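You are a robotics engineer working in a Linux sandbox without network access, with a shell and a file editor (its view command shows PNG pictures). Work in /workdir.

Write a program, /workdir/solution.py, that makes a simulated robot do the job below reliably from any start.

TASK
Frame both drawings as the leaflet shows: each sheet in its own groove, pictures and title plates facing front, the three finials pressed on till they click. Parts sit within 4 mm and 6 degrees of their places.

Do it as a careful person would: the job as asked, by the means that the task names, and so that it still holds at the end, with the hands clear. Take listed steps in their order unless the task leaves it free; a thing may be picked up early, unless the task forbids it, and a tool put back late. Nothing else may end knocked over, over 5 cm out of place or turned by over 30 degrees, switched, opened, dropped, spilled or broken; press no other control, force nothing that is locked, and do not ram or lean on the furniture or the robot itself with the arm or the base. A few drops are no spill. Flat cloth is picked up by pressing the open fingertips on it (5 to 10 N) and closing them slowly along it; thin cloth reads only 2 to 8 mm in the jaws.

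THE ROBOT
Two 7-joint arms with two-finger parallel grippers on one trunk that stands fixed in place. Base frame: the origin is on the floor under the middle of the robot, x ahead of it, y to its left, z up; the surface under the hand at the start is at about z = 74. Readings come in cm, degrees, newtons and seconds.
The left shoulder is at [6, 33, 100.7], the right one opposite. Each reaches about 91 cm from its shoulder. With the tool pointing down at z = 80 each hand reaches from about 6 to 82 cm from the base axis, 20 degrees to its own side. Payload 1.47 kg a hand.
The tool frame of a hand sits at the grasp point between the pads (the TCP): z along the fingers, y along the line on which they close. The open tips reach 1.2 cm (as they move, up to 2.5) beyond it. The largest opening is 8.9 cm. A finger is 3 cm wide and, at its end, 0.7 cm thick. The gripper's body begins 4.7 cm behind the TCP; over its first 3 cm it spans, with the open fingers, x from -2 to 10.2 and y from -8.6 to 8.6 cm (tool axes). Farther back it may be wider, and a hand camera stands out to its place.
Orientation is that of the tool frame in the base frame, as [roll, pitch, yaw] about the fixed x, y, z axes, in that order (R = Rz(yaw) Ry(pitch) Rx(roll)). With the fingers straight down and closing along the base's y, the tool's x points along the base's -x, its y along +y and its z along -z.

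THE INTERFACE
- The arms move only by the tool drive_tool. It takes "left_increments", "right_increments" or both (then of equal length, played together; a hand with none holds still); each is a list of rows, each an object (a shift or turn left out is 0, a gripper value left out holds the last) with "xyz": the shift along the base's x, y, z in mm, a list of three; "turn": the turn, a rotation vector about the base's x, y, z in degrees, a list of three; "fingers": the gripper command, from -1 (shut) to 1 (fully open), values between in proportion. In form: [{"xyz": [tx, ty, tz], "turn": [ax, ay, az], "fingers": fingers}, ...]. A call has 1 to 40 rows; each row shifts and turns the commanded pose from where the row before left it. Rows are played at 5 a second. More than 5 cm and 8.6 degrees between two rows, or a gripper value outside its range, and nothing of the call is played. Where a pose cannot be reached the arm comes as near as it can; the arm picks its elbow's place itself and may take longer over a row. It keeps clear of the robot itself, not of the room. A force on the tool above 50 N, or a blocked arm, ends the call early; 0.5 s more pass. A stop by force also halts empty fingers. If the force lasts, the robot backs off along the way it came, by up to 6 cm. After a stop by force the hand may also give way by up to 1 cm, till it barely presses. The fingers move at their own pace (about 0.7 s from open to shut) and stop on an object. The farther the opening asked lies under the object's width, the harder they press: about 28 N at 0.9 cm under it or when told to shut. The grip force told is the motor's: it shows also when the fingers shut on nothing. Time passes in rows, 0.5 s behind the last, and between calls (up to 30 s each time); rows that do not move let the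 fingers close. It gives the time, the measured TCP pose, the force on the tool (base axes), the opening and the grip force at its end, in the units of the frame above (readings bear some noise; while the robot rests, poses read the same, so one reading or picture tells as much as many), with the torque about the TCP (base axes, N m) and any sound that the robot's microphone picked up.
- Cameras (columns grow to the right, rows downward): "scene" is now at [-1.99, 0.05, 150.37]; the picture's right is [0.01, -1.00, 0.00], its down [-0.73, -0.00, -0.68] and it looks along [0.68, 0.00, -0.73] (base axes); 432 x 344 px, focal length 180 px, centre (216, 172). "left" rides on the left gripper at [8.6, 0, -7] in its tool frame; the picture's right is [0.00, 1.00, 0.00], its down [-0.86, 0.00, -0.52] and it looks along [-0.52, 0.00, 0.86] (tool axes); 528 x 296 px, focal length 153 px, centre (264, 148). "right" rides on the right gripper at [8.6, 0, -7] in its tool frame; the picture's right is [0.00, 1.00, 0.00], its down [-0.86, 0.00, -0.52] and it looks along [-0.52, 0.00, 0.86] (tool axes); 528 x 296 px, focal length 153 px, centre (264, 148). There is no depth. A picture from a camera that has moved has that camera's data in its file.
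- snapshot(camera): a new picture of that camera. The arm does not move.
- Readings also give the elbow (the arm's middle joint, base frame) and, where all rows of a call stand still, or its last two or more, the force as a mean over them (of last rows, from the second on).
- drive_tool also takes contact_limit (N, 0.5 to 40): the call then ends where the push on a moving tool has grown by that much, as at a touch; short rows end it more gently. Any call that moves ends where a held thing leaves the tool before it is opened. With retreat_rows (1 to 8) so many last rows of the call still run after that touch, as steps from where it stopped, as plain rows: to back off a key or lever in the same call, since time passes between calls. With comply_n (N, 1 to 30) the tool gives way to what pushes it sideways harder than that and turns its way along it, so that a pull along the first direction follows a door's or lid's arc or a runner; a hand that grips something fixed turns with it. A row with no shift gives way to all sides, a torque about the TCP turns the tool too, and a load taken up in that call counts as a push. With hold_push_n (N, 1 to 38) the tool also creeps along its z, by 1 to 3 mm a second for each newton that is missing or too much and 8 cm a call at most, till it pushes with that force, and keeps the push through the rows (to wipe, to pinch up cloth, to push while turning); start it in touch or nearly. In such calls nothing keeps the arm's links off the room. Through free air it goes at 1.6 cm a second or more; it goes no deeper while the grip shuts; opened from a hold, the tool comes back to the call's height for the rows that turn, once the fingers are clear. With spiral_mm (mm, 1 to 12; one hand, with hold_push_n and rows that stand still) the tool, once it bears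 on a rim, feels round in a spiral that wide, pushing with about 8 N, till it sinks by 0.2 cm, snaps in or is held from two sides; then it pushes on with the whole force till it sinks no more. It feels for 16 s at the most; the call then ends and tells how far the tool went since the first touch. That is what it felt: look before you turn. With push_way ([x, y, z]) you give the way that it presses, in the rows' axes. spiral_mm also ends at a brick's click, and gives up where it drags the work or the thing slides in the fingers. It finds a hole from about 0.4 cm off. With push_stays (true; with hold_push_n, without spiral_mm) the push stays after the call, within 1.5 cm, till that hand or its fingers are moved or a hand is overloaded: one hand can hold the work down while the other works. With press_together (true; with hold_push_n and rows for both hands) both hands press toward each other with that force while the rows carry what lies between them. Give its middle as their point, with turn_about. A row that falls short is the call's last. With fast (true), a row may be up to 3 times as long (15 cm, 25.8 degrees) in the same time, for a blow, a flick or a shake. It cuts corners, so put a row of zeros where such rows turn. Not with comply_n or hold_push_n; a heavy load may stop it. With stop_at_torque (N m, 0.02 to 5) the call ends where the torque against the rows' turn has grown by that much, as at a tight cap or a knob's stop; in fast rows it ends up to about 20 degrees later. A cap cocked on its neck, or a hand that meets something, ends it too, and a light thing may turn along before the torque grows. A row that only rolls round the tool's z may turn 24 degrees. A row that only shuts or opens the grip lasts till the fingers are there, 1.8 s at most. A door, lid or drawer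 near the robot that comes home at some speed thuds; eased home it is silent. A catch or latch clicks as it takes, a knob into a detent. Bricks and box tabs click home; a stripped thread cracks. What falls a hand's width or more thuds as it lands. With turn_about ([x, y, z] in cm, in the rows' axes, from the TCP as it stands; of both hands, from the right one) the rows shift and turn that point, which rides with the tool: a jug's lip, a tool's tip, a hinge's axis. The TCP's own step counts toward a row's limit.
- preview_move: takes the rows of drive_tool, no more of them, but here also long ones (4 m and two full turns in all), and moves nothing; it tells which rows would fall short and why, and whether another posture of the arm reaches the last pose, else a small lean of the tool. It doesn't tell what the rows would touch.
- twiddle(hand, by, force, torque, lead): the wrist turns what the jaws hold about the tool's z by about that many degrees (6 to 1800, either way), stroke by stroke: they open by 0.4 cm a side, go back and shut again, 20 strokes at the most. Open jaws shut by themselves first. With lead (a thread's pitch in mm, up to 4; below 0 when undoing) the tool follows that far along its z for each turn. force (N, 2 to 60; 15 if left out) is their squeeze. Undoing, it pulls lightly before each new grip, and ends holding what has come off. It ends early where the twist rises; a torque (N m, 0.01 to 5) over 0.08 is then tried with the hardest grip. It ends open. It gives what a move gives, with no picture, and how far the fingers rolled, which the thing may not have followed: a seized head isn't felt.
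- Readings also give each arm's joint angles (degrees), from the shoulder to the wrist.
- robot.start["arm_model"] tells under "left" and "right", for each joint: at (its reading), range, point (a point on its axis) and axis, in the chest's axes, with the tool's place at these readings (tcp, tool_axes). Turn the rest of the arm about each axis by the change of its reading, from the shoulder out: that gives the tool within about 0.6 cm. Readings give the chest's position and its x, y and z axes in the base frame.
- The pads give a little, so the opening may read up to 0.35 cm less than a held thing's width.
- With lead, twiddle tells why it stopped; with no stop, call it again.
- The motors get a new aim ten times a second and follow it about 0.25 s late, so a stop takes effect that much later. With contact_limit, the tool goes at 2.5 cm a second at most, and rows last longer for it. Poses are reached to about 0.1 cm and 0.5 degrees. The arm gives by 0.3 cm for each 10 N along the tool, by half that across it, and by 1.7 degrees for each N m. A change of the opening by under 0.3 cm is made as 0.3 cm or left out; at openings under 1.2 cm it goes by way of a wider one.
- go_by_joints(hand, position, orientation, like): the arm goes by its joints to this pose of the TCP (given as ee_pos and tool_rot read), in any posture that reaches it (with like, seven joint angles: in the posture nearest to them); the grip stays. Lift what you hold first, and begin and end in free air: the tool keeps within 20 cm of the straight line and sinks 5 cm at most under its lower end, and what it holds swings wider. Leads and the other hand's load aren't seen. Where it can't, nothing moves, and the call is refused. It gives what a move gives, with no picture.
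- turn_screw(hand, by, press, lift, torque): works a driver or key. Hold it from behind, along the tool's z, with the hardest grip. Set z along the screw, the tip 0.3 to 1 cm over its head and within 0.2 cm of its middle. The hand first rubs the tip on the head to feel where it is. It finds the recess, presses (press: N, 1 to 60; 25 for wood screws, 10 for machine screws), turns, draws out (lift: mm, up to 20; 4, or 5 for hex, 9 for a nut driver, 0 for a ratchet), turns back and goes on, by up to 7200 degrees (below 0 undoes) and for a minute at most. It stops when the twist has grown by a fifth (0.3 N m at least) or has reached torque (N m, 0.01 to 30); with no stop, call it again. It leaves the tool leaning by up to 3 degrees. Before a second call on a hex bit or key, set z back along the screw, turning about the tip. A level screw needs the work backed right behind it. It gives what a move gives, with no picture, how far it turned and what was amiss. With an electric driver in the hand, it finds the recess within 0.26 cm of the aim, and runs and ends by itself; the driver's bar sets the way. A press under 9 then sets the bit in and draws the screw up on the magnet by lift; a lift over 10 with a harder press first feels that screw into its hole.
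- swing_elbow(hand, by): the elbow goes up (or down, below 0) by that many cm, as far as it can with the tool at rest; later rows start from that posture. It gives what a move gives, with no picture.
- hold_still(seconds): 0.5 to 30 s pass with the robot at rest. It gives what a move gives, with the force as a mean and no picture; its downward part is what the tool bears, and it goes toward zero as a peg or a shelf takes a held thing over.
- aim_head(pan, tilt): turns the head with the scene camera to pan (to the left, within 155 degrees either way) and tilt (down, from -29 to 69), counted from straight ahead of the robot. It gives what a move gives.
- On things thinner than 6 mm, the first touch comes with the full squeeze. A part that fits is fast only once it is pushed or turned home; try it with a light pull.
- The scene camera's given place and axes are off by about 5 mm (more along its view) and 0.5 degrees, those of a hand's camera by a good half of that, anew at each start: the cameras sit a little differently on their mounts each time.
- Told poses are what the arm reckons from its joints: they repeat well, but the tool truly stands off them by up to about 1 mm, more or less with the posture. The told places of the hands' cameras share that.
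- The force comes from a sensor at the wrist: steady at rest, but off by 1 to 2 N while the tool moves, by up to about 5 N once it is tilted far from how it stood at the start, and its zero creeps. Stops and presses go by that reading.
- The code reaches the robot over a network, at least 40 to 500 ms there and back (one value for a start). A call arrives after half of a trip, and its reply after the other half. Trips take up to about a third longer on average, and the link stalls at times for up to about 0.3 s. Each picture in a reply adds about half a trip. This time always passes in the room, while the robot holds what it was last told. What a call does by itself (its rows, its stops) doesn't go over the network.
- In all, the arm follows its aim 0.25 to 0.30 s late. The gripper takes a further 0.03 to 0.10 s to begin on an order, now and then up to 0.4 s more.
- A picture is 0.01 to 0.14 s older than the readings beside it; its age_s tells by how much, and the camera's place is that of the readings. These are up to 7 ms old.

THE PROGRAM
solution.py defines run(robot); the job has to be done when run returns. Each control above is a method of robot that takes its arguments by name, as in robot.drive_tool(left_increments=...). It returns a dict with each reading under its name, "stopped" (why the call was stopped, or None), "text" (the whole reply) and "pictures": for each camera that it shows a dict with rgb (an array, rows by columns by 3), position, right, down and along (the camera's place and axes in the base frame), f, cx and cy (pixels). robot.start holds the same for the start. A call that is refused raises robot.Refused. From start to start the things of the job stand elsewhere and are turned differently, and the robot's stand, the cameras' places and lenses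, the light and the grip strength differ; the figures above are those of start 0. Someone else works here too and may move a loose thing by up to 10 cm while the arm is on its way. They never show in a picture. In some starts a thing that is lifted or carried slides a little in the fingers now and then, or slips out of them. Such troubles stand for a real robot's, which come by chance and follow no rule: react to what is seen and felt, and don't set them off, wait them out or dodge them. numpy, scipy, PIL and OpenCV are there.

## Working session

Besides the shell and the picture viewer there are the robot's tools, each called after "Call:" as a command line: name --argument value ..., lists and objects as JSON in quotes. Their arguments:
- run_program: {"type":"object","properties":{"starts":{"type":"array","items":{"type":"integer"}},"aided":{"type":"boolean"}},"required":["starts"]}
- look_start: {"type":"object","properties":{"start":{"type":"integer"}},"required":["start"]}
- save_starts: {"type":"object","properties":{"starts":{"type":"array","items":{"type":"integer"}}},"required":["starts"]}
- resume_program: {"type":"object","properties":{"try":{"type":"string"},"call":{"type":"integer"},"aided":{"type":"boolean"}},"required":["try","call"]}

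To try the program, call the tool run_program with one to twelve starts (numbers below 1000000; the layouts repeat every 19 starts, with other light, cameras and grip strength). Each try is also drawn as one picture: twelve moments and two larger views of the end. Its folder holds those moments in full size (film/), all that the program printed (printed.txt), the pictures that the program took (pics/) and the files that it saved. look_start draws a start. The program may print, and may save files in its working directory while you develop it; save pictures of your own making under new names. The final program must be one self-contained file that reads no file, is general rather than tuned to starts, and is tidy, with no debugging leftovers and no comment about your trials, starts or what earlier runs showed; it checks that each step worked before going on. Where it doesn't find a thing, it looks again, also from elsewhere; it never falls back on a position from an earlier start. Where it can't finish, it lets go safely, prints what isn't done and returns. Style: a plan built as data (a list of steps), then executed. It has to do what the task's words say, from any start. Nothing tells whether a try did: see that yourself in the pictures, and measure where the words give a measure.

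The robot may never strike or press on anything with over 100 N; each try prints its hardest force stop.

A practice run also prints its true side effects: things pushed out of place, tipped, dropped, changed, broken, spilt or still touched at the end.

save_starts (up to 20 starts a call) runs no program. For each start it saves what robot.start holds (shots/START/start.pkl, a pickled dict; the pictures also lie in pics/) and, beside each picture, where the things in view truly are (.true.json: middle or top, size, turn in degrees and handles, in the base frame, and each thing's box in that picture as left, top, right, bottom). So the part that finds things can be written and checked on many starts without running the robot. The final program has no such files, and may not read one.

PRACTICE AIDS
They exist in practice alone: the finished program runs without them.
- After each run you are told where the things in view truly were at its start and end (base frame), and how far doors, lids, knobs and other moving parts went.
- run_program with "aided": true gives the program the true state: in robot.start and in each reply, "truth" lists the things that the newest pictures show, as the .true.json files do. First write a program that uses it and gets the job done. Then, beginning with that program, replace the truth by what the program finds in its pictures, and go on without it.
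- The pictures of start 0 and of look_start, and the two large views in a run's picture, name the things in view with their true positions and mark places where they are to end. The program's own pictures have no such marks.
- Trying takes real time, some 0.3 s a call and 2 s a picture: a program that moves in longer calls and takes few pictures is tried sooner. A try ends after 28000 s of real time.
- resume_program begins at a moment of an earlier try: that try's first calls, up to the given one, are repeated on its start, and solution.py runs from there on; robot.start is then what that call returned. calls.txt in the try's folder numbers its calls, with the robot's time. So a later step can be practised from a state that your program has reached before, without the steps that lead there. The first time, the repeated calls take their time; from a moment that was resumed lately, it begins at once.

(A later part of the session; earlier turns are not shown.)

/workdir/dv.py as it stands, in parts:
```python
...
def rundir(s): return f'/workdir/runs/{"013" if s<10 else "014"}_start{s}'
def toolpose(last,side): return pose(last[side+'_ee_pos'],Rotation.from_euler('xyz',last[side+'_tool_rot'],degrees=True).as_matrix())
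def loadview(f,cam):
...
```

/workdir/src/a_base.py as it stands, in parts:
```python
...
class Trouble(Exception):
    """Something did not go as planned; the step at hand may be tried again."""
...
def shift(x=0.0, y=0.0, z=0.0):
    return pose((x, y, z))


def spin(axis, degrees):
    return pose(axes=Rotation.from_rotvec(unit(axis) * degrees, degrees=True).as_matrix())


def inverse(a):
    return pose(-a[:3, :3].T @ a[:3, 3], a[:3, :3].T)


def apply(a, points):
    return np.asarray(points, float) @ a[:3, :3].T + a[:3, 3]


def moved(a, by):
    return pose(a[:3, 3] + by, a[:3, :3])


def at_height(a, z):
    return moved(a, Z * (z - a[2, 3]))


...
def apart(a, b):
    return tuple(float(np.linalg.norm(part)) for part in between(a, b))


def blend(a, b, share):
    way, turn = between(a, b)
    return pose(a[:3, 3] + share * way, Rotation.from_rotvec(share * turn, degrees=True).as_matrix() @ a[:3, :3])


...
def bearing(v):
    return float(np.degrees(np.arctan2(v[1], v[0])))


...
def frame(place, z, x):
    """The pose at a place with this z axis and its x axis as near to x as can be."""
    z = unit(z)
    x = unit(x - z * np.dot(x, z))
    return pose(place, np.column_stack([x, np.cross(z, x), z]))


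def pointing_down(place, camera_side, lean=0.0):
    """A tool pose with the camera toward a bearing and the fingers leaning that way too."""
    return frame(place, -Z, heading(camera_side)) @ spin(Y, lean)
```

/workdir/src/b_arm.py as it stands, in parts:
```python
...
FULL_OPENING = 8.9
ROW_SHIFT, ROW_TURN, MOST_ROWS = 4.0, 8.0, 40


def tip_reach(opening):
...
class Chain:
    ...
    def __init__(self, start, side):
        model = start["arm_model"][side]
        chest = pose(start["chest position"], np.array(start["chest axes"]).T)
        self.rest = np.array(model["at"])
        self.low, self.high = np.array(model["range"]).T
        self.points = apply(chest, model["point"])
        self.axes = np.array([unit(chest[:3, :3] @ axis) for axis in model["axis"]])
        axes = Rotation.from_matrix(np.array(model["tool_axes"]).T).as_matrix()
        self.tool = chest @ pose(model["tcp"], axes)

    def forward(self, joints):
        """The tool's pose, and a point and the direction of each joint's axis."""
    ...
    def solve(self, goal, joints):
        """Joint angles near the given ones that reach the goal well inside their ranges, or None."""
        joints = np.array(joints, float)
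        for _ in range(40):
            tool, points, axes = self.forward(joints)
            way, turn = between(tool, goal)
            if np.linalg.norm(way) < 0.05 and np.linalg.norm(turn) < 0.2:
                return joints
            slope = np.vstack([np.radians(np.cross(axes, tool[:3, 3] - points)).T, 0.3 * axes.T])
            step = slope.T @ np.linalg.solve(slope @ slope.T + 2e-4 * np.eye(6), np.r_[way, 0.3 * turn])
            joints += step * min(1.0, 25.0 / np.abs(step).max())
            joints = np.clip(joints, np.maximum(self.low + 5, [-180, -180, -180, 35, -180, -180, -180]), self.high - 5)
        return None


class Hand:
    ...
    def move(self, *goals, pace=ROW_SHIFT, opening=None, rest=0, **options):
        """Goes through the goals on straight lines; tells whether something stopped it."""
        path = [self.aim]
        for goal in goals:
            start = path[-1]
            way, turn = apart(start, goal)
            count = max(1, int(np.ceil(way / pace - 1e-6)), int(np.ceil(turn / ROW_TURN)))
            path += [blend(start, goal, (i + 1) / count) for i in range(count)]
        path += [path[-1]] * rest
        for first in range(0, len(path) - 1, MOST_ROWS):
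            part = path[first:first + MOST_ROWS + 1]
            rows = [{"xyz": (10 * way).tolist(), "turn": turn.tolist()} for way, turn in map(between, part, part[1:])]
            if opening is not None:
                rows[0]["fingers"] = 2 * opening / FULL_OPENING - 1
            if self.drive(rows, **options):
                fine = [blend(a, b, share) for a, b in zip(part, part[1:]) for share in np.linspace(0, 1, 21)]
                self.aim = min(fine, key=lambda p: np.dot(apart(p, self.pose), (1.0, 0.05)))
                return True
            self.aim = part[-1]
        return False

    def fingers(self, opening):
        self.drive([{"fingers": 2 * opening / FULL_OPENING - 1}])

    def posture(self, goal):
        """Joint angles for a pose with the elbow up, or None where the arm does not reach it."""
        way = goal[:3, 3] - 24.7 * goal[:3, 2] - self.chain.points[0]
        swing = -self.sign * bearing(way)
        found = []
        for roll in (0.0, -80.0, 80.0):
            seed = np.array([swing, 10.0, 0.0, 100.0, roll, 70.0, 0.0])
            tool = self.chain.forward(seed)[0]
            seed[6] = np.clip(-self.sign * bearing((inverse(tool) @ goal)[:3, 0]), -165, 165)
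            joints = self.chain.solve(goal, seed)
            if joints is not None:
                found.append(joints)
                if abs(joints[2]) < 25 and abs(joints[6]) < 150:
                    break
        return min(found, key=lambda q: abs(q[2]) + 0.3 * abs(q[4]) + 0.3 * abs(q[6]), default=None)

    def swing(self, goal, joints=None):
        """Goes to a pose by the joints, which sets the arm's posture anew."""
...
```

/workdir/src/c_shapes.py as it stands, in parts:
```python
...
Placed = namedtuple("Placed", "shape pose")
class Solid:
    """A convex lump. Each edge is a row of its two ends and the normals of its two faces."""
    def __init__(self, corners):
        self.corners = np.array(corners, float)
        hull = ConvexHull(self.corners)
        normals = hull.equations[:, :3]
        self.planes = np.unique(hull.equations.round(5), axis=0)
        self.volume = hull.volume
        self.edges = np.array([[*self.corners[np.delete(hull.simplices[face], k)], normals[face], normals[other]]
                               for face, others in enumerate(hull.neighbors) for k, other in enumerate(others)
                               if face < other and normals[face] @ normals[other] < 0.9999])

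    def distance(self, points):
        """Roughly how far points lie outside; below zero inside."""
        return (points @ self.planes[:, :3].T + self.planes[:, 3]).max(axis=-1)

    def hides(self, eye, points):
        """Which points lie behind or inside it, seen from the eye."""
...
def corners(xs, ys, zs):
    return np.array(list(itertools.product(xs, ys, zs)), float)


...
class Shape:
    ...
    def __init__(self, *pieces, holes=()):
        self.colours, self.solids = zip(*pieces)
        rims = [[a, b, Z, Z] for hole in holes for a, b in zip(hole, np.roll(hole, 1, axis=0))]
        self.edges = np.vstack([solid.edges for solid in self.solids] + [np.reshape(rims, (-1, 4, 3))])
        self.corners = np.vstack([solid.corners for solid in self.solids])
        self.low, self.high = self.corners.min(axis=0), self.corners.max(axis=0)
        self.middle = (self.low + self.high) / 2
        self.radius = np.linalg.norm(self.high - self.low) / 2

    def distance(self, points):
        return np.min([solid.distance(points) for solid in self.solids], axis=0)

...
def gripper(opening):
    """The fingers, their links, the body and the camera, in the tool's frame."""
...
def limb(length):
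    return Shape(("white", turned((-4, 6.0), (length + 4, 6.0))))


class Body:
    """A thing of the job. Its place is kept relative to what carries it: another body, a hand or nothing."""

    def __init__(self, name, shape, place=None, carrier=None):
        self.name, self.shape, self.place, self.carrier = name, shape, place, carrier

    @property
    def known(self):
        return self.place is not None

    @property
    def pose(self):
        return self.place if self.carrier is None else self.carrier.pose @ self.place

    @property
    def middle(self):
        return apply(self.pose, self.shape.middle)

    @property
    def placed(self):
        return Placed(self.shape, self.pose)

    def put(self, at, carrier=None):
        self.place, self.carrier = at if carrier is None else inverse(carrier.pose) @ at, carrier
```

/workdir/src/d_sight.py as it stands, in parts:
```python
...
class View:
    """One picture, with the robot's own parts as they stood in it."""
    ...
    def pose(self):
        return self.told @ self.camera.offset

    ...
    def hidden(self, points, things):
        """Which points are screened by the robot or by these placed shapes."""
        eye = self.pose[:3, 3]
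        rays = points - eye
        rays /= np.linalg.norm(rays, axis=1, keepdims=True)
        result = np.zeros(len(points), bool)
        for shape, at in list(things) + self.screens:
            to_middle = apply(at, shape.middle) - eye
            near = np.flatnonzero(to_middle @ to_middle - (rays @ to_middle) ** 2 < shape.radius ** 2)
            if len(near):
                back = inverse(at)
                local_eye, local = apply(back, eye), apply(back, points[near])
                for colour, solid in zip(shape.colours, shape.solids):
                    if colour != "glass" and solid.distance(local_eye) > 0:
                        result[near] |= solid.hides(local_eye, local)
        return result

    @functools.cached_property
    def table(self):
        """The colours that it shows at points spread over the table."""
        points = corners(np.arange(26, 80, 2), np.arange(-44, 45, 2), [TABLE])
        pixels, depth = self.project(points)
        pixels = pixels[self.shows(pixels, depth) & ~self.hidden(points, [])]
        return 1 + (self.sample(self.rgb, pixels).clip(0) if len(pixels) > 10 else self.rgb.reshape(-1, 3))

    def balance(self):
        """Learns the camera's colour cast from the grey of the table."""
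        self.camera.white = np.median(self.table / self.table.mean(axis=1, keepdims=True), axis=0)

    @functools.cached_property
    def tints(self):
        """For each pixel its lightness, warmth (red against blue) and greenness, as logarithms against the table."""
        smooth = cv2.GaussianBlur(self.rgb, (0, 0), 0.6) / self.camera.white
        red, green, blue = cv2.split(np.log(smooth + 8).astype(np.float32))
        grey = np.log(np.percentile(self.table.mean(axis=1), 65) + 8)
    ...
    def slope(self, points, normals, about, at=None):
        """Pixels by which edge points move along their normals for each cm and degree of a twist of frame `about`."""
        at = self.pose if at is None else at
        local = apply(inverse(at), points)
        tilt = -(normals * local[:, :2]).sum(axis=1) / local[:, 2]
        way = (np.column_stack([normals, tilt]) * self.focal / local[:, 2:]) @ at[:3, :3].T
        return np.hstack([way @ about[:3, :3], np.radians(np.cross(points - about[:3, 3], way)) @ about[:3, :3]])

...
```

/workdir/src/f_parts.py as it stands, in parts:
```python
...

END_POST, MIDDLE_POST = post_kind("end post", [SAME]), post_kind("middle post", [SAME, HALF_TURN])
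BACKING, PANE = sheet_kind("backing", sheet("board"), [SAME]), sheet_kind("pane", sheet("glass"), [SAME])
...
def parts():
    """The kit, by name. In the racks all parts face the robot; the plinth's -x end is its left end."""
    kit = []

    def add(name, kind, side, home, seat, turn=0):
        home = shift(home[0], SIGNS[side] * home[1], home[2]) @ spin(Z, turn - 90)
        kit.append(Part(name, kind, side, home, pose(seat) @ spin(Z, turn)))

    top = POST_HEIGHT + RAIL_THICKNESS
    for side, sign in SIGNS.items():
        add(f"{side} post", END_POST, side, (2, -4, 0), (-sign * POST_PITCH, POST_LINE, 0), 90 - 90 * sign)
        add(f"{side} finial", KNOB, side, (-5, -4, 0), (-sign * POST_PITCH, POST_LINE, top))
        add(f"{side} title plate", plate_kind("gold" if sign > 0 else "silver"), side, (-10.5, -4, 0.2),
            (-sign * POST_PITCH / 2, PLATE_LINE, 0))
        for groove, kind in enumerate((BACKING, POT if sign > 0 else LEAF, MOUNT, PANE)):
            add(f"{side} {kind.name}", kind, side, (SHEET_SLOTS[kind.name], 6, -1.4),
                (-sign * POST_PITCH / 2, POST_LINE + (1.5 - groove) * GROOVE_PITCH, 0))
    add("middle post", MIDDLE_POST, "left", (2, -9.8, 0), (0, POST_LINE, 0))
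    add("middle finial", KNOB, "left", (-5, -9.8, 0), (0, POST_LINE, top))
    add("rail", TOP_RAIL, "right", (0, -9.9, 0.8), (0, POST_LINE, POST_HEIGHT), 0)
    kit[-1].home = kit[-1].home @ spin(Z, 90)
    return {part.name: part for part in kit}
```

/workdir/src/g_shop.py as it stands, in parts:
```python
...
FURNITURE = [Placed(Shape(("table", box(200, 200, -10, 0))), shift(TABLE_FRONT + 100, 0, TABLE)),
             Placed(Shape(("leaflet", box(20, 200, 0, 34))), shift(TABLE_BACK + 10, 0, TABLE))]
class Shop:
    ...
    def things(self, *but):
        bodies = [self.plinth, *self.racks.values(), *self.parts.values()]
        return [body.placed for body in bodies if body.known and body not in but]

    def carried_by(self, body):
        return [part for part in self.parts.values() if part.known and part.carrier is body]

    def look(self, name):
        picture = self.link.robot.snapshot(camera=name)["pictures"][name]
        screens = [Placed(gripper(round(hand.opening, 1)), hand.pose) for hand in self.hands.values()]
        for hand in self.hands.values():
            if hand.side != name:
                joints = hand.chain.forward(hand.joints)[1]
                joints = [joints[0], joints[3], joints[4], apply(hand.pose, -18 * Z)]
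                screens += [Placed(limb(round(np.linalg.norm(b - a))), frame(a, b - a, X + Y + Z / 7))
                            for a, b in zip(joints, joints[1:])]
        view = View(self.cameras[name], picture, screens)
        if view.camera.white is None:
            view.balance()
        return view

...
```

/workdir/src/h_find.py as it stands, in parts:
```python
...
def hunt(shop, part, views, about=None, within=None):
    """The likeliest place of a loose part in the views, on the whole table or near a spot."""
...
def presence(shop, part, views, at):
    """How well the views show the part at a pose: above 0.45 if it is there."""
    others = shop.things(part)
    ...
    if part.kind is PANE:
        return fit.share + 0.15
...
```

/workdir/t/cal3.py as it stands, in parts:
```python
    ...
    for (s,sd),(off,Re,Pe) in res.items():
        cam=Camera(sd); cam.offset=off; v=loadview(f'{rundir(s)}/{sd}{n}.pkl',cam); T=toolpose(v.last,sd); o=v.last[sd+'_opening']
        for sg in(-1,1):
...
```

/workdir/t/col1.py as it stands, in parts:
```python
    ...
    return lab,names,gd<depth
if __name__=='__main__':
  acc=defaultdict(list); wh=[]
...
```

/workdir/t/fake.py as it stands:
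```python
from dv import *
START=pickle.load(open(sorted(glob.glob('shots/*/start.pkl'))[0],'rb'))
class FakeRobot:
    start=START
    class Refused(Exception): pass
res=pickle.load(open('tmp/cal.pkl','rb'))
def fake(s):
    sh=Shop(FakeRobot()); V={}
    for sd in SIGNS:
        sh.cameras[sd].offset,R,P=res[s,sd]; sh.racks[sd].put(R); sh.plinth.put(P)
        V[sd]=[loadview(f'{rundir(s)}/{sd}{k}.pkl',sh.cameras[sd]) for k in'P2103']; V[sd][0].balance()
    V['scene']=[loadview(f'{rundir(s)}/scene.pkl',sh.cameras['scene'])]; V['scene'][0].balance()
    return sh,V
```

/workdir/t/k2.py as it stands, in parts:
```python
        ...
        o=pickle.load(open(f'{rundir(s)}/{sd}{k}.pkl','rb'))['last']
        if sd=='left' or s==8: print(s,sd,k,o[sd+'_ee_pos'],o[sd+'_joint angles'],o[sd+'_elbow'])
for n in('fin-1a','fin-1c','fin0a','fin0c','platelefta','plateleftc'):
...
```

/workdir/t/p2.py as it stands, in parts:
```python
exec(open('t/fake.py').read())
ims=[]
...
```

```bash
cd /workdir && python - <<'E'
s=open('src/b_arm.py').read()
s=s.replace('''            step = slope.T @ np.linalg.solve(slope @ slope.T + 2e-4 * np.eye(6), np.r_[way, 0.3 * turn])
            joints += step * min(1.0, 25.0 / np.abs(step).max())
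            joints = np.clip(joints, np.maximum(self.low + 5, [-180, -180, -180, 35, -180, -180, -180]), self.high - 5)
        return None
''','''            for _ in range(2):
                step = slope.T @ np.linalg.solve(slope @ slope.T + 2e-4 * np.eye(6), np.r_[way, 0.3 * turn])
                slope[:, ((joints <= self.low) & (step < 0)) | ((joints >= self.high) & (step > 0))] = 0
            joints = np.clip(joints + step * min(1.0, 25.0 / max(np.abs(step).max(), 1.0)), self.low, self.high)
        return None

    def follow(self, path, joints):
        """The joint angles at the end of a path, or None where the arm does not go along it smoothly."""
        for goal in path:
            before, joints = joints, self.solve(goal, joints)
            if joints is None or np.abs(joints - before).max() > 40 or abs(joints[2]) > 75:
                return None
        return joints

    def within_reach(self, goal):
        """The goal, with the tool leaning outward as far as the arm needs that."""
        for _ in range(20):
            arm = apply(goal, -WRIST_BACK * Z) - self.points[0]
            along = arm @ goal[:3, 2]
            if np.hypot(along, np.sqrt(arm @ arm - along ** 2) - WRIST_ASIDE) < ARM_LENGTH:
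                break
            goal = pose(goal[:3, 3], (spin(np.cross(arm, Z), 1.5) @ goal)[:3, :3])
        return goal


def strain(joints):
    """How awkward a posture is."""
    _, _, roll, elbow, twirl, wrist, last = np.abs(joints)
    excess = np.array([roll - 30, elbow - 138, 50 - elbow, twirl - 70, 28 - joints[5], wrist - 135, (last - 150) / 3])
    return 0.4 * excess.clip(0).sum()


def lean(tool):
    return float(np.degrees(np.arccos(np.clip(-tool[2, 2], -1, 1))))


def stations(start, *goals, pace=ROW_SHIFT):
    """Poses a row apart on straight lines through the goals."""
    path = []
    for goal in goals:
        way, turn = apart(start, goal)
        count = max(1, int(np.ceil(way / pace - 1e-3)), int(np.ceil(turn / ROW_TURN - 1e-3)))
        path += [blend(start, goal, (i + 1) / count) for i in range(count)]
        start = goal
    return path
''')
s=s.replace('''        self.low, self.high = np.array(model["range"]).T
''','''        self.low, self.high = (np.array(model["range"], float) + (4, -4)).T
        self.low[3] = 35.0
''')
s=s.replace('''ROW_SHIFT, ROW_TURN, MOST_ROWS = 4.0, 8.0, 40
''','''ROW_SHIFT, ROW_TURN, MOST_ROWS = 4.0, 8.0, 40
ARM_LENGTH, WRIST_BACK, WRIST_ASIDE = 63.6, 24.7, 7.6
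''')
s=s.replace("goal[:3, 3] - 24.7 * goal[:3, 2] - self.chain.points[0]","apply(goal, -WRIST_BACK * Z) - self.chain.points[0]")
a=s.index("        path = [self.aim]\n"); b=s.index("        path += [path[-1]] * rest")
s=s[:a]+"        path = [self.aim] + stations(self.aim, *goals, pace=pace)\n"+s[b:]
s=s.replace('''    def fingers(self, opening):''','''    def nudge(self, by, **options):
        return self.move(moved(self.aim, by), **options)

    def fingers(self, opening):''')
open('src/b_arm.py','w').write(s)

s=open('src/c_shapes.py').read()
s=s.replace('''        self.volume = hull.volume
''','''        self.low, self.high = self.corners.min(axis=0), self.corners.max(axis=0)
''')
s=s.replace('''    @functools.cached_property
    def filling(self):''','''    @functools.cached_property
    def bulk(self):
        """For tests of clearance: sixteen corners of each solid, and the directions of all faces."""
        lumps = [solid if len(solid.corners) <= 16 else Solid(corners(*zip(solid.low, solid.high))) for solid in self.solids]
        normals = np.vstack([solid.planes[:, :3] for solid in lumps])
        normals = np.unique((normals * np.sign(normals @ (1, 0.01, 0.1))[:, None]).round(3), axis=0)
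        return np.array([np.resize(solid.corners, (16, 3)) for solid in lumps]), normals

    @functools.cached_property
    def filling(self):''')
s=s.replace('''class Body:''','''def limbs(chain, joints):
    """The upper arm, the forearm and the wrist as placed shapes."""
    tool, points, _ = chain.forward(joints)
    ends = [points[0], points[3], points[4], apply(tool, -19 * Z)]
    return [Placed(limb(round(np.linalg.norm(b - a))), frame(a, b - a, X + Y + Z / 7)) for a, b in zip(ends, ends[1:])]


def screened(eye, points, things):
    """Which points lie behind these placed shapes, seen from the eye."""
    rays = points - eye
    rays /= np.linalg.norm(rays, axis=1, keepdims=True)
    result = np.zeros(len(points), bool)
    for shape, at in things:
        to_middle = apply(at, shape.middle) - eye
        near = np.flatnonzero(to_middle @ to_middle - (rays @ to_middle) ** 2 < shape.radius ** 2)
        if len(near):
            back = inverse(at)
            local_eye, local = apply(back, eye), apply(back, points[near])
            for colour, solid in zip(shape.colours, shape.solids):
                if colour != "glass" and solid.distance(local_eye) > 0:
                    result[near] |= solid.hides(local_eye, local)
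    return result


class Obstacles:
    """Placed shapes, each solid taken as the box around it."""

    def __init__(self, things):
        self.frames = np.array([at @ pose((s.low + s.high) / 2) for shape, at in things for s in shape.solids])
        self.halves = np.array([(s.high - s.low) / 2 for shape, _ in things for s in shape.solids])

    def gap(self, shape, at, most=4.0):
        """How far a shape at this pose keeps from all of them; below zero where it overlaps one."""
        local = inverse(at) @ self.frames
        outside = np.abs(np.einsum("mji,mj->mi", local[:, :3, :3], shape.middle - local[:, :3, 3])) - self.halves
        near = np.linalg.norm(outside.clip(0), axis=1) < shape.radius + most
        if not near.any():
            return most
        lumps, normals = shape.bulk
        sides, middles = local[near, :3, :3].transpose(0, 2, 1), local[near, :3, 3]
        crossed = np.cross(sides[:, :, None], np.eye(3)).reshape(-1, 9, 3) + 1e-6
        axes = np.concatenate([sides, crossed, np.broadcast_to(normals, (len(sides),) + normals.shape)], axis=1)
        axes = axes / np.linalg.norm(axes, axis=2, keepdims=True)
        extent = (np.abs(axes @ sides.transpose(0, 2, 1)) * self.halves[near, None]).sum(axis=2)
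        spans = (lumps @ axes.reshape(-1, 3).T - np.einsum("maj,mj->ma", axes, middles).ravel())
        apartness = np.maximum(spans.min(axis=1), -spans.max(axis=1)).reshape(-1, *extent.shape) - extent
        return min(most, float(apartness.max(axis=2).min()))


class Body:''')
open('src/c_shapes.py','w').write(s)

s=open('src/d_sight.py').read()
a=s.index("        eye = self.pose[:3, 3]\n        rays"); b=s.index("    @functools.cached_property\n    def table")
s=s[:a]+"        return screened(self.pose[:3, 3], points, list(things) + self.screens)\n\n"+s[b:]
open('src/d_sight.py','w').write(s)

s=open('src/g_shop.py').read()
a=s.index("    def look(self"); b=s.index("        if view.camera.white is None")
s=s[:a]+'''    def other_arm(self, side):
        return [thing for hand in self.hands.values() if hand.side != side
                for thing in [Placed(gripper(round(hand.opening, 1)), hand.pose)] + limbs(hand.chain, hand.joints)]

    def obstacles(self, hand, *but):
        return Obstacles(self.things(*but) + FURNITURE + self.other_arm(hand.side))

    def hands_for(self, place):
        """Both hands, the one on the side of the place first."""
        middle = np.mean([body.pose[1, 3] for body in self.racks.values() if body.known] or 0)
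        return sorted(self.hands.values(), key=lambda hand: hand.sign * (middle - place[1]))

    def look(self, name):
        picture = self.link.robot.snapshot(camera=name)["pictures"][name]
        own = [Placed(gripper(round(hand.opening, 1)), hand.pose) for hand in self.hands.values() if hand.side == name]
        view = View(self.cameras[name], picture, own + self.other_arm(name))
'''+s[b:]
open('src/g_shop.py','w').write(s)
E
git init -q 2>/dev/null; mv src/h_find.py src/i_find.py
cat > src/h_motion.py <<'E'


# ---------------------------------------------------------------------------- getting about

CEILING, ROOM, SLIDE = 116.0, 1.8, 2.4
HAND_CAMERA = pose((8.6, 0, -7)) @ spin(Y, -31) @ spin(Z, 90)


def park_pose(hand):
    return pointing_down((34, 42 * hand.sign, 110), 90 * hand.sign)


def crossings(start, goal):
    """Lists of poses between two poses: turning the short way round, and the long way."""
    yield [goal]
    half = blend(start, goal, 0.5)
    half = pose(half[:3, 3], (spin(Z, 180) @ half)[:3, :3])
    if max(apart(start, half)[1], apart(half, goal)[1]) < 165:
        yield [half, goal]


def route(shop, hand, goal, opening):
    """A path that rises, crosses clear of everything and comes down to the goal."""
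    load = shop.carried_by(hand)
    obstacles = shop.obstacles(hand, *load)
    fingers = gripper(round(max(opening, hand.opening), 1))

    def clear(tool):
        return obstacles.gap(fingers, tool) > ROOM and all(
            obstacles.gap(part.shape, moved(tool @ part.place, -sag * Z)) > 0.5 * ROOM for part in load for sag in (0, SLIDE))

    start = hand.aim
    for height in np.arange(min(start[2, 3], goal[2, 3]), CEILING, 2.0):
        top, end = (at_height(at, max(at[2, 3], height)) for at in (start, goal))
        for way in crossings(top, end):
            across = [hand.chain.within_reach(at) for at in [top] + stations(top, *way)]
            if all(map(clear, across[::-1])):
                path = [hand.chain.within_reach(at) for at in stations(start, top)] + across[1:]
                path += [hand.chain.within_reach(at) for at in stations(end, goal)[:-1]] + [goal]
                if hand.chain.follow(path, hand.joints) is not None:
                    return path
    raise Trouble(f"the {hand.side} hand finds no way to {np.round(goal[:3, 3])}")


def travel(shop, hand, goal, opening=None):
    path = route(shop, hand, goal, opening or 0.0)
    if hand.move(*path, opening=opening, rest=1):
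        raise Trouble(f"the {hand.side} hand was stopped on its way")
    way, turn = apart(hand.pose, goal)
    if way > 0.6 or turn > 2.5:
        hand.aim = hand.pose
        raise Trouble(f"the {hand.side} hand fell short of {np.round(goal[:3, 3])}")


def park(shop, hand):
    """Takes a hand out of the way and sets its posture right again."""
    goal = park_pose(hand)
    if apart(hand.aim, goal)[0] > 0.1:
        try:
            travel(shop, hand, goal)
        except Trouble:
            hand.aim = hand.pose
            hand.move(*map(hand.chain.within_reach, stations(hand.aim, at_height(hand.aim, goal[2, 3]))))
            hand.move(pose(goal[:3, 3], hand.aim[:3, :3]))
    if np.abs(hand.joints - hand.posture(goal)).max() > 20:
        hand.swing(goal)


def discomfort(hand, tool, obstacles):
    """What speaks against an arm's posture at a pose; None where it does not get there."""
    joints = hand.posture(tool)
    if joints is None or (lean(tool) > 25 and min(obstacles.gap(*thing) for thing in limbs(hand.chain, joints)[1:]) < 0):
        return None
    return strain(joints)


def viewpoint(shop, hand, body, used, distance):
    """A tool pose from which the hand's camera sees a body well, and otherwise than from the used ones."""
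    obstacles, others = shop.obstacles(hand), shop.things(body)
    points, choices = apply(body.pose, body.shape.filling), []
    for side, tilt, farther in itertools.product(range(0, 360, 30), (25, 0, -15), (0, 4, 9, 15)):
        tool = pointing_down((0, 0, 0), side, tilt)
        eye = tool @ HAND_CAMERA
        tool = moved(tool, body.middle - eye[:3, 3] - (distance + farther) * eye[:3, 2])
        if obstacles.gap(gripper(FULL_OPENING), tool) > ROOM + 0.2:
            eye = tool @ HAND_CAMERA
            again = max([eye[:3, 2] @ (at @ HAND_CAMERA)[:3, 2] for at in used], default=0.0)
            cost = 40 * screened(eye[:3, 3], points, others).mean() + 0.8 * farther + 50 * max(again - 0.6, 0)
            choices.append((cost + 0.02 * apart(hand.aim, tool)[1], tool))
    best = (np.inf, None)
    for cost, tool in sorted(choices, key=lambda choice: choice[0]):
        if cost > best[0]:
            break
        effort = discomfort(hand, tool, obstacles)
        if effort is not None and cost + effort < best[0]:
            best = (cost + effort, tool)
    return best[1]


Carry = namedtuple("Carry", "cost hand hold take leave floor")
RISES = (0.0, 1.5, 3.0, 5.0, 8.0, 12.0)


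def plan_carry(shop, hand, part, start, target, inside, shunned=()):
    """The best way to take a part at one pose and bring it to within `inside` above another; or None."""
    obstacles = shop.obstacles(hand, part)

    def option(hold, at, floors):
        """The cost and tool pose of the best turn of a hold at a pose, and how near to it the tool can come."""
        tools = [at @ turn @ hold.tool for turn in part.kind.alike]
        costs = [0.25 * lean(tool) + 0.03 * apart(tool, hand.aim)[1] for tool in tools]
        fingers, itself, best = gripper(hold.opening), Obstacles([Placed(part.shape, at)]), (np.inf, None, None)
        for cost, tool in sorted(zip(costs, tools), key=lambda pair: pair[0]):
            if cost > best[0] or lean(tool) > 62 or any(np.dot(apart(tool, bad), (1, 0.1)) < 1.2 for bad in shunned):
                continue
            floor = next((z for z in floors if obstacles.gap(fingers, moved(tool, z * Z)) > 0.12), None)
            if floor is None:
                continue
            gaps = [obstacles.gap(fingers, moved(tool, (floor + z) * Z)) for z in RISES]
            if min(gaps) < 0.12 or min(itself.gap(fingers, moved(tool, z * Z)) for z in RISES) < 0.05:
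                continue
            effort = discomfort(hand, moved(tool, floor * Z), obstacles)
            if effort is not None:
                best = min(best, (cost + effort + 20 * max(0.6 - min(gaps[1:]), 0), tool, floor), key=lambda b: b[0])
        return best

    best = None
    for hold in part.kind.holds:
        if best is not None and hold.cost >= best.cost:
            break
        if min(lean(target @ turn @ hold.tool) for turn in part.kind.alike[:2]) > 62:
            continue
        first, take, _ = option(hold, start, (0.0,))
        if take is not None and (best is None or hold.cost + first < best.cost):
            second, leave, floor = option(hold, target, np.arange(0, max(inside - 0.3, 0.1), max(inside / 20, 0.1)))
            if leave is not None and (best is None or hold.cost + first + second < best.cost):
                best = Carry(hold.cost + first + second, hand, hold, take, leave, floor)
    return best
E
cat > t/h1.py <<'E'
exec(open('t/fake.py').read())
order=['left post','right post','middle post']+[f'{s} {k}' for k in('backing','drawing','mount','pane') for s in SIGNS]+['rail','left finial','middle finial','right finial','left title plate','right title plate']
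def parked(sh):
    sh.link.last=dict(sh.link.last)
    for h in sh.hands.values(): setpose(sh,h,park_pose(h),h.posture(park_pose(h)))
def setpose(sh,h,g,q):
    l=sh.link.last; l[h.side+'_ee_pos']=g[:3,3]; l[h.side+'_tool_rot']=Rotation.from_matrix(g[:3,:3]).as_euler('xyz',degrees=True); l[h.side+'_joint angles']=q; h.aim=g
def go(sh,h,g,op=0):
    p=route(sh,h,g,op); q=h.chain.follow(p,h.joints); setpose(sh,h,g,q); return len(p),round(max(a[2,3] for a in p)),round(max(lean(a) for a in p))
if __name__=='__main__':
  for s in map(int,sys.argv[1:]):
    sh,V=fake(s); parked(sh)
    for p in sh.parts.values(): p.put(sh.racks[p.side].pose@p.home,sh.racks[p.side])
    miss=[p for p in sh.parts.values() if presence(sh,p,V[p.side][1:4],p.pose)<.45]
    for p in miss: p.place=None
    for p in miss: p.put(hunt(sh,p,V[p.side][:4],(sh.racks[p.side].pose@p.home)[:3,3],32).pose)
    sh.plinth.put(shift(46,np.mean([r.pose[1,3] for r in sh.racks.values()]),76.4)@spin(Z,-90))
    for n in order:
        p=sh.parts[n]; h=sh.hands[p.side]; t0=time.time(); seat=sh.plinth.pose@p.seat
        c=plan_carry(sh,h,p,p.pose,seat,p.kind.inside); t1=time.time()-t0
        if c is None: print(s,n,'NONE',f'{t1:.1f}'); p.put(seat,sh.plinth); continue
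        o=f'{s} {n:18s} cost {c.cost:4.1f} hold {c.hold.cost} cam {bearing(c.take[:3,0]):4.0f} lean {lean(c.take):2.0f} -> {bearing(c.leave[:3,0]):4.0f} {lean(c.leave):2.0f} floor {c.floor:.1f} z {c.take[2,3]:.1f} {c.leave[2,3]:.1f}'
        try:
            a=go(sh,h,moved(c.take,6*Z),c.hold.opening); setpose(sh,h,c.take,h.chain.solve(c.take,h.joints)); q=h.joints; p.put(p.pose,h); sh.link.last[h.side+'_opening']=c.hold.width
            b=go(sh,h,moved(c.leave,(p.kind.mouth+3.4)*Z)); o+=f' {a} {b} q7 {q[6]:.0f} {h.joints[6]:.0f} q3 {q[2]:.0f} {h.joints[2]:.0f}'
        except Trouble as e: o+=str(e)
        print(o,f'{t1:.1f} {time.time()-t0-t1:.1f}'); p.put(seat,sh.plinth); parked(sh)
E
./py t/h1.py 8 3
```

```text
8 left post          cost  0.0 hold 0 cam   90 lean  0 ->   90  0 floor 0.0 z 87.5 88.1 (15, 110, 1) (11, 95, 3) q7 107 127 q3 16 26 0.0 0.1
8 right post         cost  0.0 hold 0 cam  -90 lean  0 ->  -90  0 floor 0.0 z 87.5 88.1 (14, 110, 0) (11, 95, 0) q7 93 107 q3 10 19 0.0 0.0
8 middle post        cost  3.9 hold 0 cam   90 lean  0 ->   90  0 floor 0.0 z 87.5 88.1the left hand finds no way to [74. 13. 93.] 0.7 0.2
8 left backing       cost  0.0 hold 0 cam   90 lean  0 ->   90  0 floor 0.0 z 87.4 89.4 (14, 110, 1) (18, 109, 15) q7 97 132 q3 11 22 0.0 0.1
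8 right backing      cost  0.4 hold 0 cam  -90 lean  0 ->  -90  0 floor 0.0 z 87.3 89.4 (14, 110, 3) (18, 109, 16) q7 83 115 q3 5 17 0.0 0.1
8 left drawing       cost  5.4 hold 0 cam   90 lean  0 ->   90  0 floor 0.0 z 87.4 89.4 (11, 110, 0) (16, 109, 0) q7 99 134 q3 15 29 0.0 0.0
8 right drawing      cost  5.4 hold 0 cam  -90 lean  0 ->  -90  0 floor 0.0 z 87.3 89.4 (11, 110, 0) (16, 109, 0) q7 81 114 q3 5 21 0.0 0.0
8 left mount         cost  0.0 hold 0 cam   90 lean  0 ->   90  0 floor 3.6 z 87.4 89.4 (12, 110, 0) (16, 109, 0) q7 99 133 q3 13 27 0.0 0.0
8 right mount        cost  0.0 hold 0 cam  -90 lean  0 ->  -90  0 floor 3.6 z 87.3 89.4 (12, 110, 0) (16, 109, 0) q7 82 115 q3 5 20 0.0 0.0
8 left pane          cost  0.0 hold 0 cam   90 lean  0 ->   90  0 floor 3.6 z 87.4 89.4 (13, 110, 0) (17, 109, 6) q7 98 133 q3 12 25 0.0 0.1
8 right pane         cost  0.0 hold 0 cam  -90 lean  0 ->  -90  0 floor 3.6 z 87.3 89.4 (13, 110, 0) (17, 109, 7) q7 83 115 q3 5 19 0.0 0.1
8 rail               cost  2.7 hold 0 cam    0 lean  0 ->  -90  0 floor 0.0 z 78.7 92.1 (15, 110, 0) (25, 113, 13) q7 10 123 q3 10 10 0.1 0.2
8 left finial        cost  0.0 hold 0 cam   90 lean  0 ->   90  0 floor 0.0 z 78.7 94.1 (14, 110, 0) (12, 98, 0) q7 111 126 q3 16 28 0.1 0.1
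8 middle finial      cost  0.0 hold 0 cam   90 lean  0 ->   90  0 floor 0.0 z 78.7 94.1 (15, 110, 0) (12, 98, 0) q7 117 141 q3 19 29 0.1 0.0
8 right finial       cost  0.0 hold 0 cam  -90 lean  0 ->  -90  0 floor 0.0 z 78.7 94.1 (13, 110, 0) (12, 98, 0) q7 95 106 q3 10 19 0.1 0.0
8 left title plate   cost 22.3 hold 1 cam -180 lean 16 -> -180 16 floor 0.0 z 78.3 78.7 (36, 110, 16) (18, 102, 16) q7 -149 -107 q3 5 26 0.8 0.1
8 right title plate  cost 33.8 hold 1 cam -180 lean 16 -> -180 16 floor 0.0 z 78.3 78.7the right hand finds no way to [ 42. -13.  83.] 0.8 0.1
3 left post          cost  0.0 hold 0 cam   89 lean  0 ->   90  0 floor 0.0 z 87.5 88.1 (12, 110, 0) (10, 95, 0) q7 90 104 q3 9 18 0.0 0.0
3 right post NONE 0.3
3 middle post        cost  0.0 hold 0 cam   89 lean  0 ->   90  0 floor 0.0 z 87.5 88.1 (12, 110, 0) (11, 93, 0) q7 96 122 q3 12 24 0.1 0.0
3 left backing       cost  0.0 hold 0 cam   89 lean  0 ->   90  0 floor 0.0 z 87.3 89.4 (12, 110, 0) (17, 109, 7) q7 79 112 q3 4 16 0.0 0.1
3 right backing      cost  0.0 hold 0 cam  -90 lean  0 ->  -90  0 floor 0.0 z 87.4 89.4 (13, 110, 0) (17, 109, 6) q7 99 135 q3 13 24 0.0 0.1
3 left drawing       cost  5.4 hold 0 cam   89 lean  0 ->   90  0 floor 0.0 z 87.4 89.4 (9, 110, 0) (16, 109, 0) q7 75 112 q3 2 21 0.0 0.0
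3 right drawing      cost  5.4 hold 0 cam  -90 lean  0 ->  -90  0 floor 0.0 z 87.4 89.4 (10, 110, 0) (16, 109, 0) q7 99 137 q3 16 33 0.0 0.0
3 left mount         cost  0.0 hold 0 cam   89 lean  0 ->   90  0 floor 3.6 z 87.4 89.4 (10, 110, 0) (16, 109, 0) q7 76 112 q3 3 20 0.0 0.0
3 right mount        cost  0.0 hold 0 cam  -90 lean  0 ->  -90  0 floor 3.6 z 87.4 89.4 (11, 110, 0) (16, 109, 0) q7 100 136 q3 15 30 0.0 0.1
3 left pane          cost  0.0 hold 0 cam   89 lean  0 ->   90  0 floor 3.6 z 87.3 89.4 (11, 110, 0) (17, 109, 0) q7 78 112 q3 3 19 0.0 0.0
3 right pane         cost  0.0 hold 0 cam  -90 lean  0 ->  -90  0 floor 3.6 z 87.4 89.4 (12, 110, 0) (17, 109, 0) q7 100 136 q3 14 28 0.0 0.0
3 rail               cost  2.7 hold 0 cam    0 lean  0 ->  -90  0 floor 0.0 z 78.7 92.1 (15, 110, 0) (18, 99, 0) q7 26 138 q3 16 12 0.1 0.1
3 left finial        cost  0.0 hold 0 cam   89 lean  0 ->   90  0 floor 0.0 z 78.7 94.1 (12, 110, 0) (11, 98, 0) q7 90 104 q3 8 18 0.1 0.0
3 middle finial      cost  0.0 hold 0 cam   89 lean  0 ->   90  0 floor 0.0 z 78.7 94.1 (12, 110, 0) (12, 98, 0) q7 98 121 q3 12 26 0.1 0.0
3 right finial       cost 34.7 hold 7 cam  166 lean 25 ->  -45 60 floor 0.0 z 79.0 93.4 (36, 110, 25) (38, 99, 60) q7 -164 44 q3 -15 -27 0.5 0.2
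3 left title plate   cost 37.2 hold 1 cam  179 lean 16 -> -180 16 floor 0.0 z 78.3 78.7the left hand finds no way to [42. 15. 83.] 0.7 0.1
3 right title plate  cost 22.4 hold 1 cam -180 lean 16 -> -180 16 floor 0.0 z 78.3 78.7 (36, 110, 16) (18, 102, 16) q7 -148 -107 q3 -0 20 0.6 0.1
```

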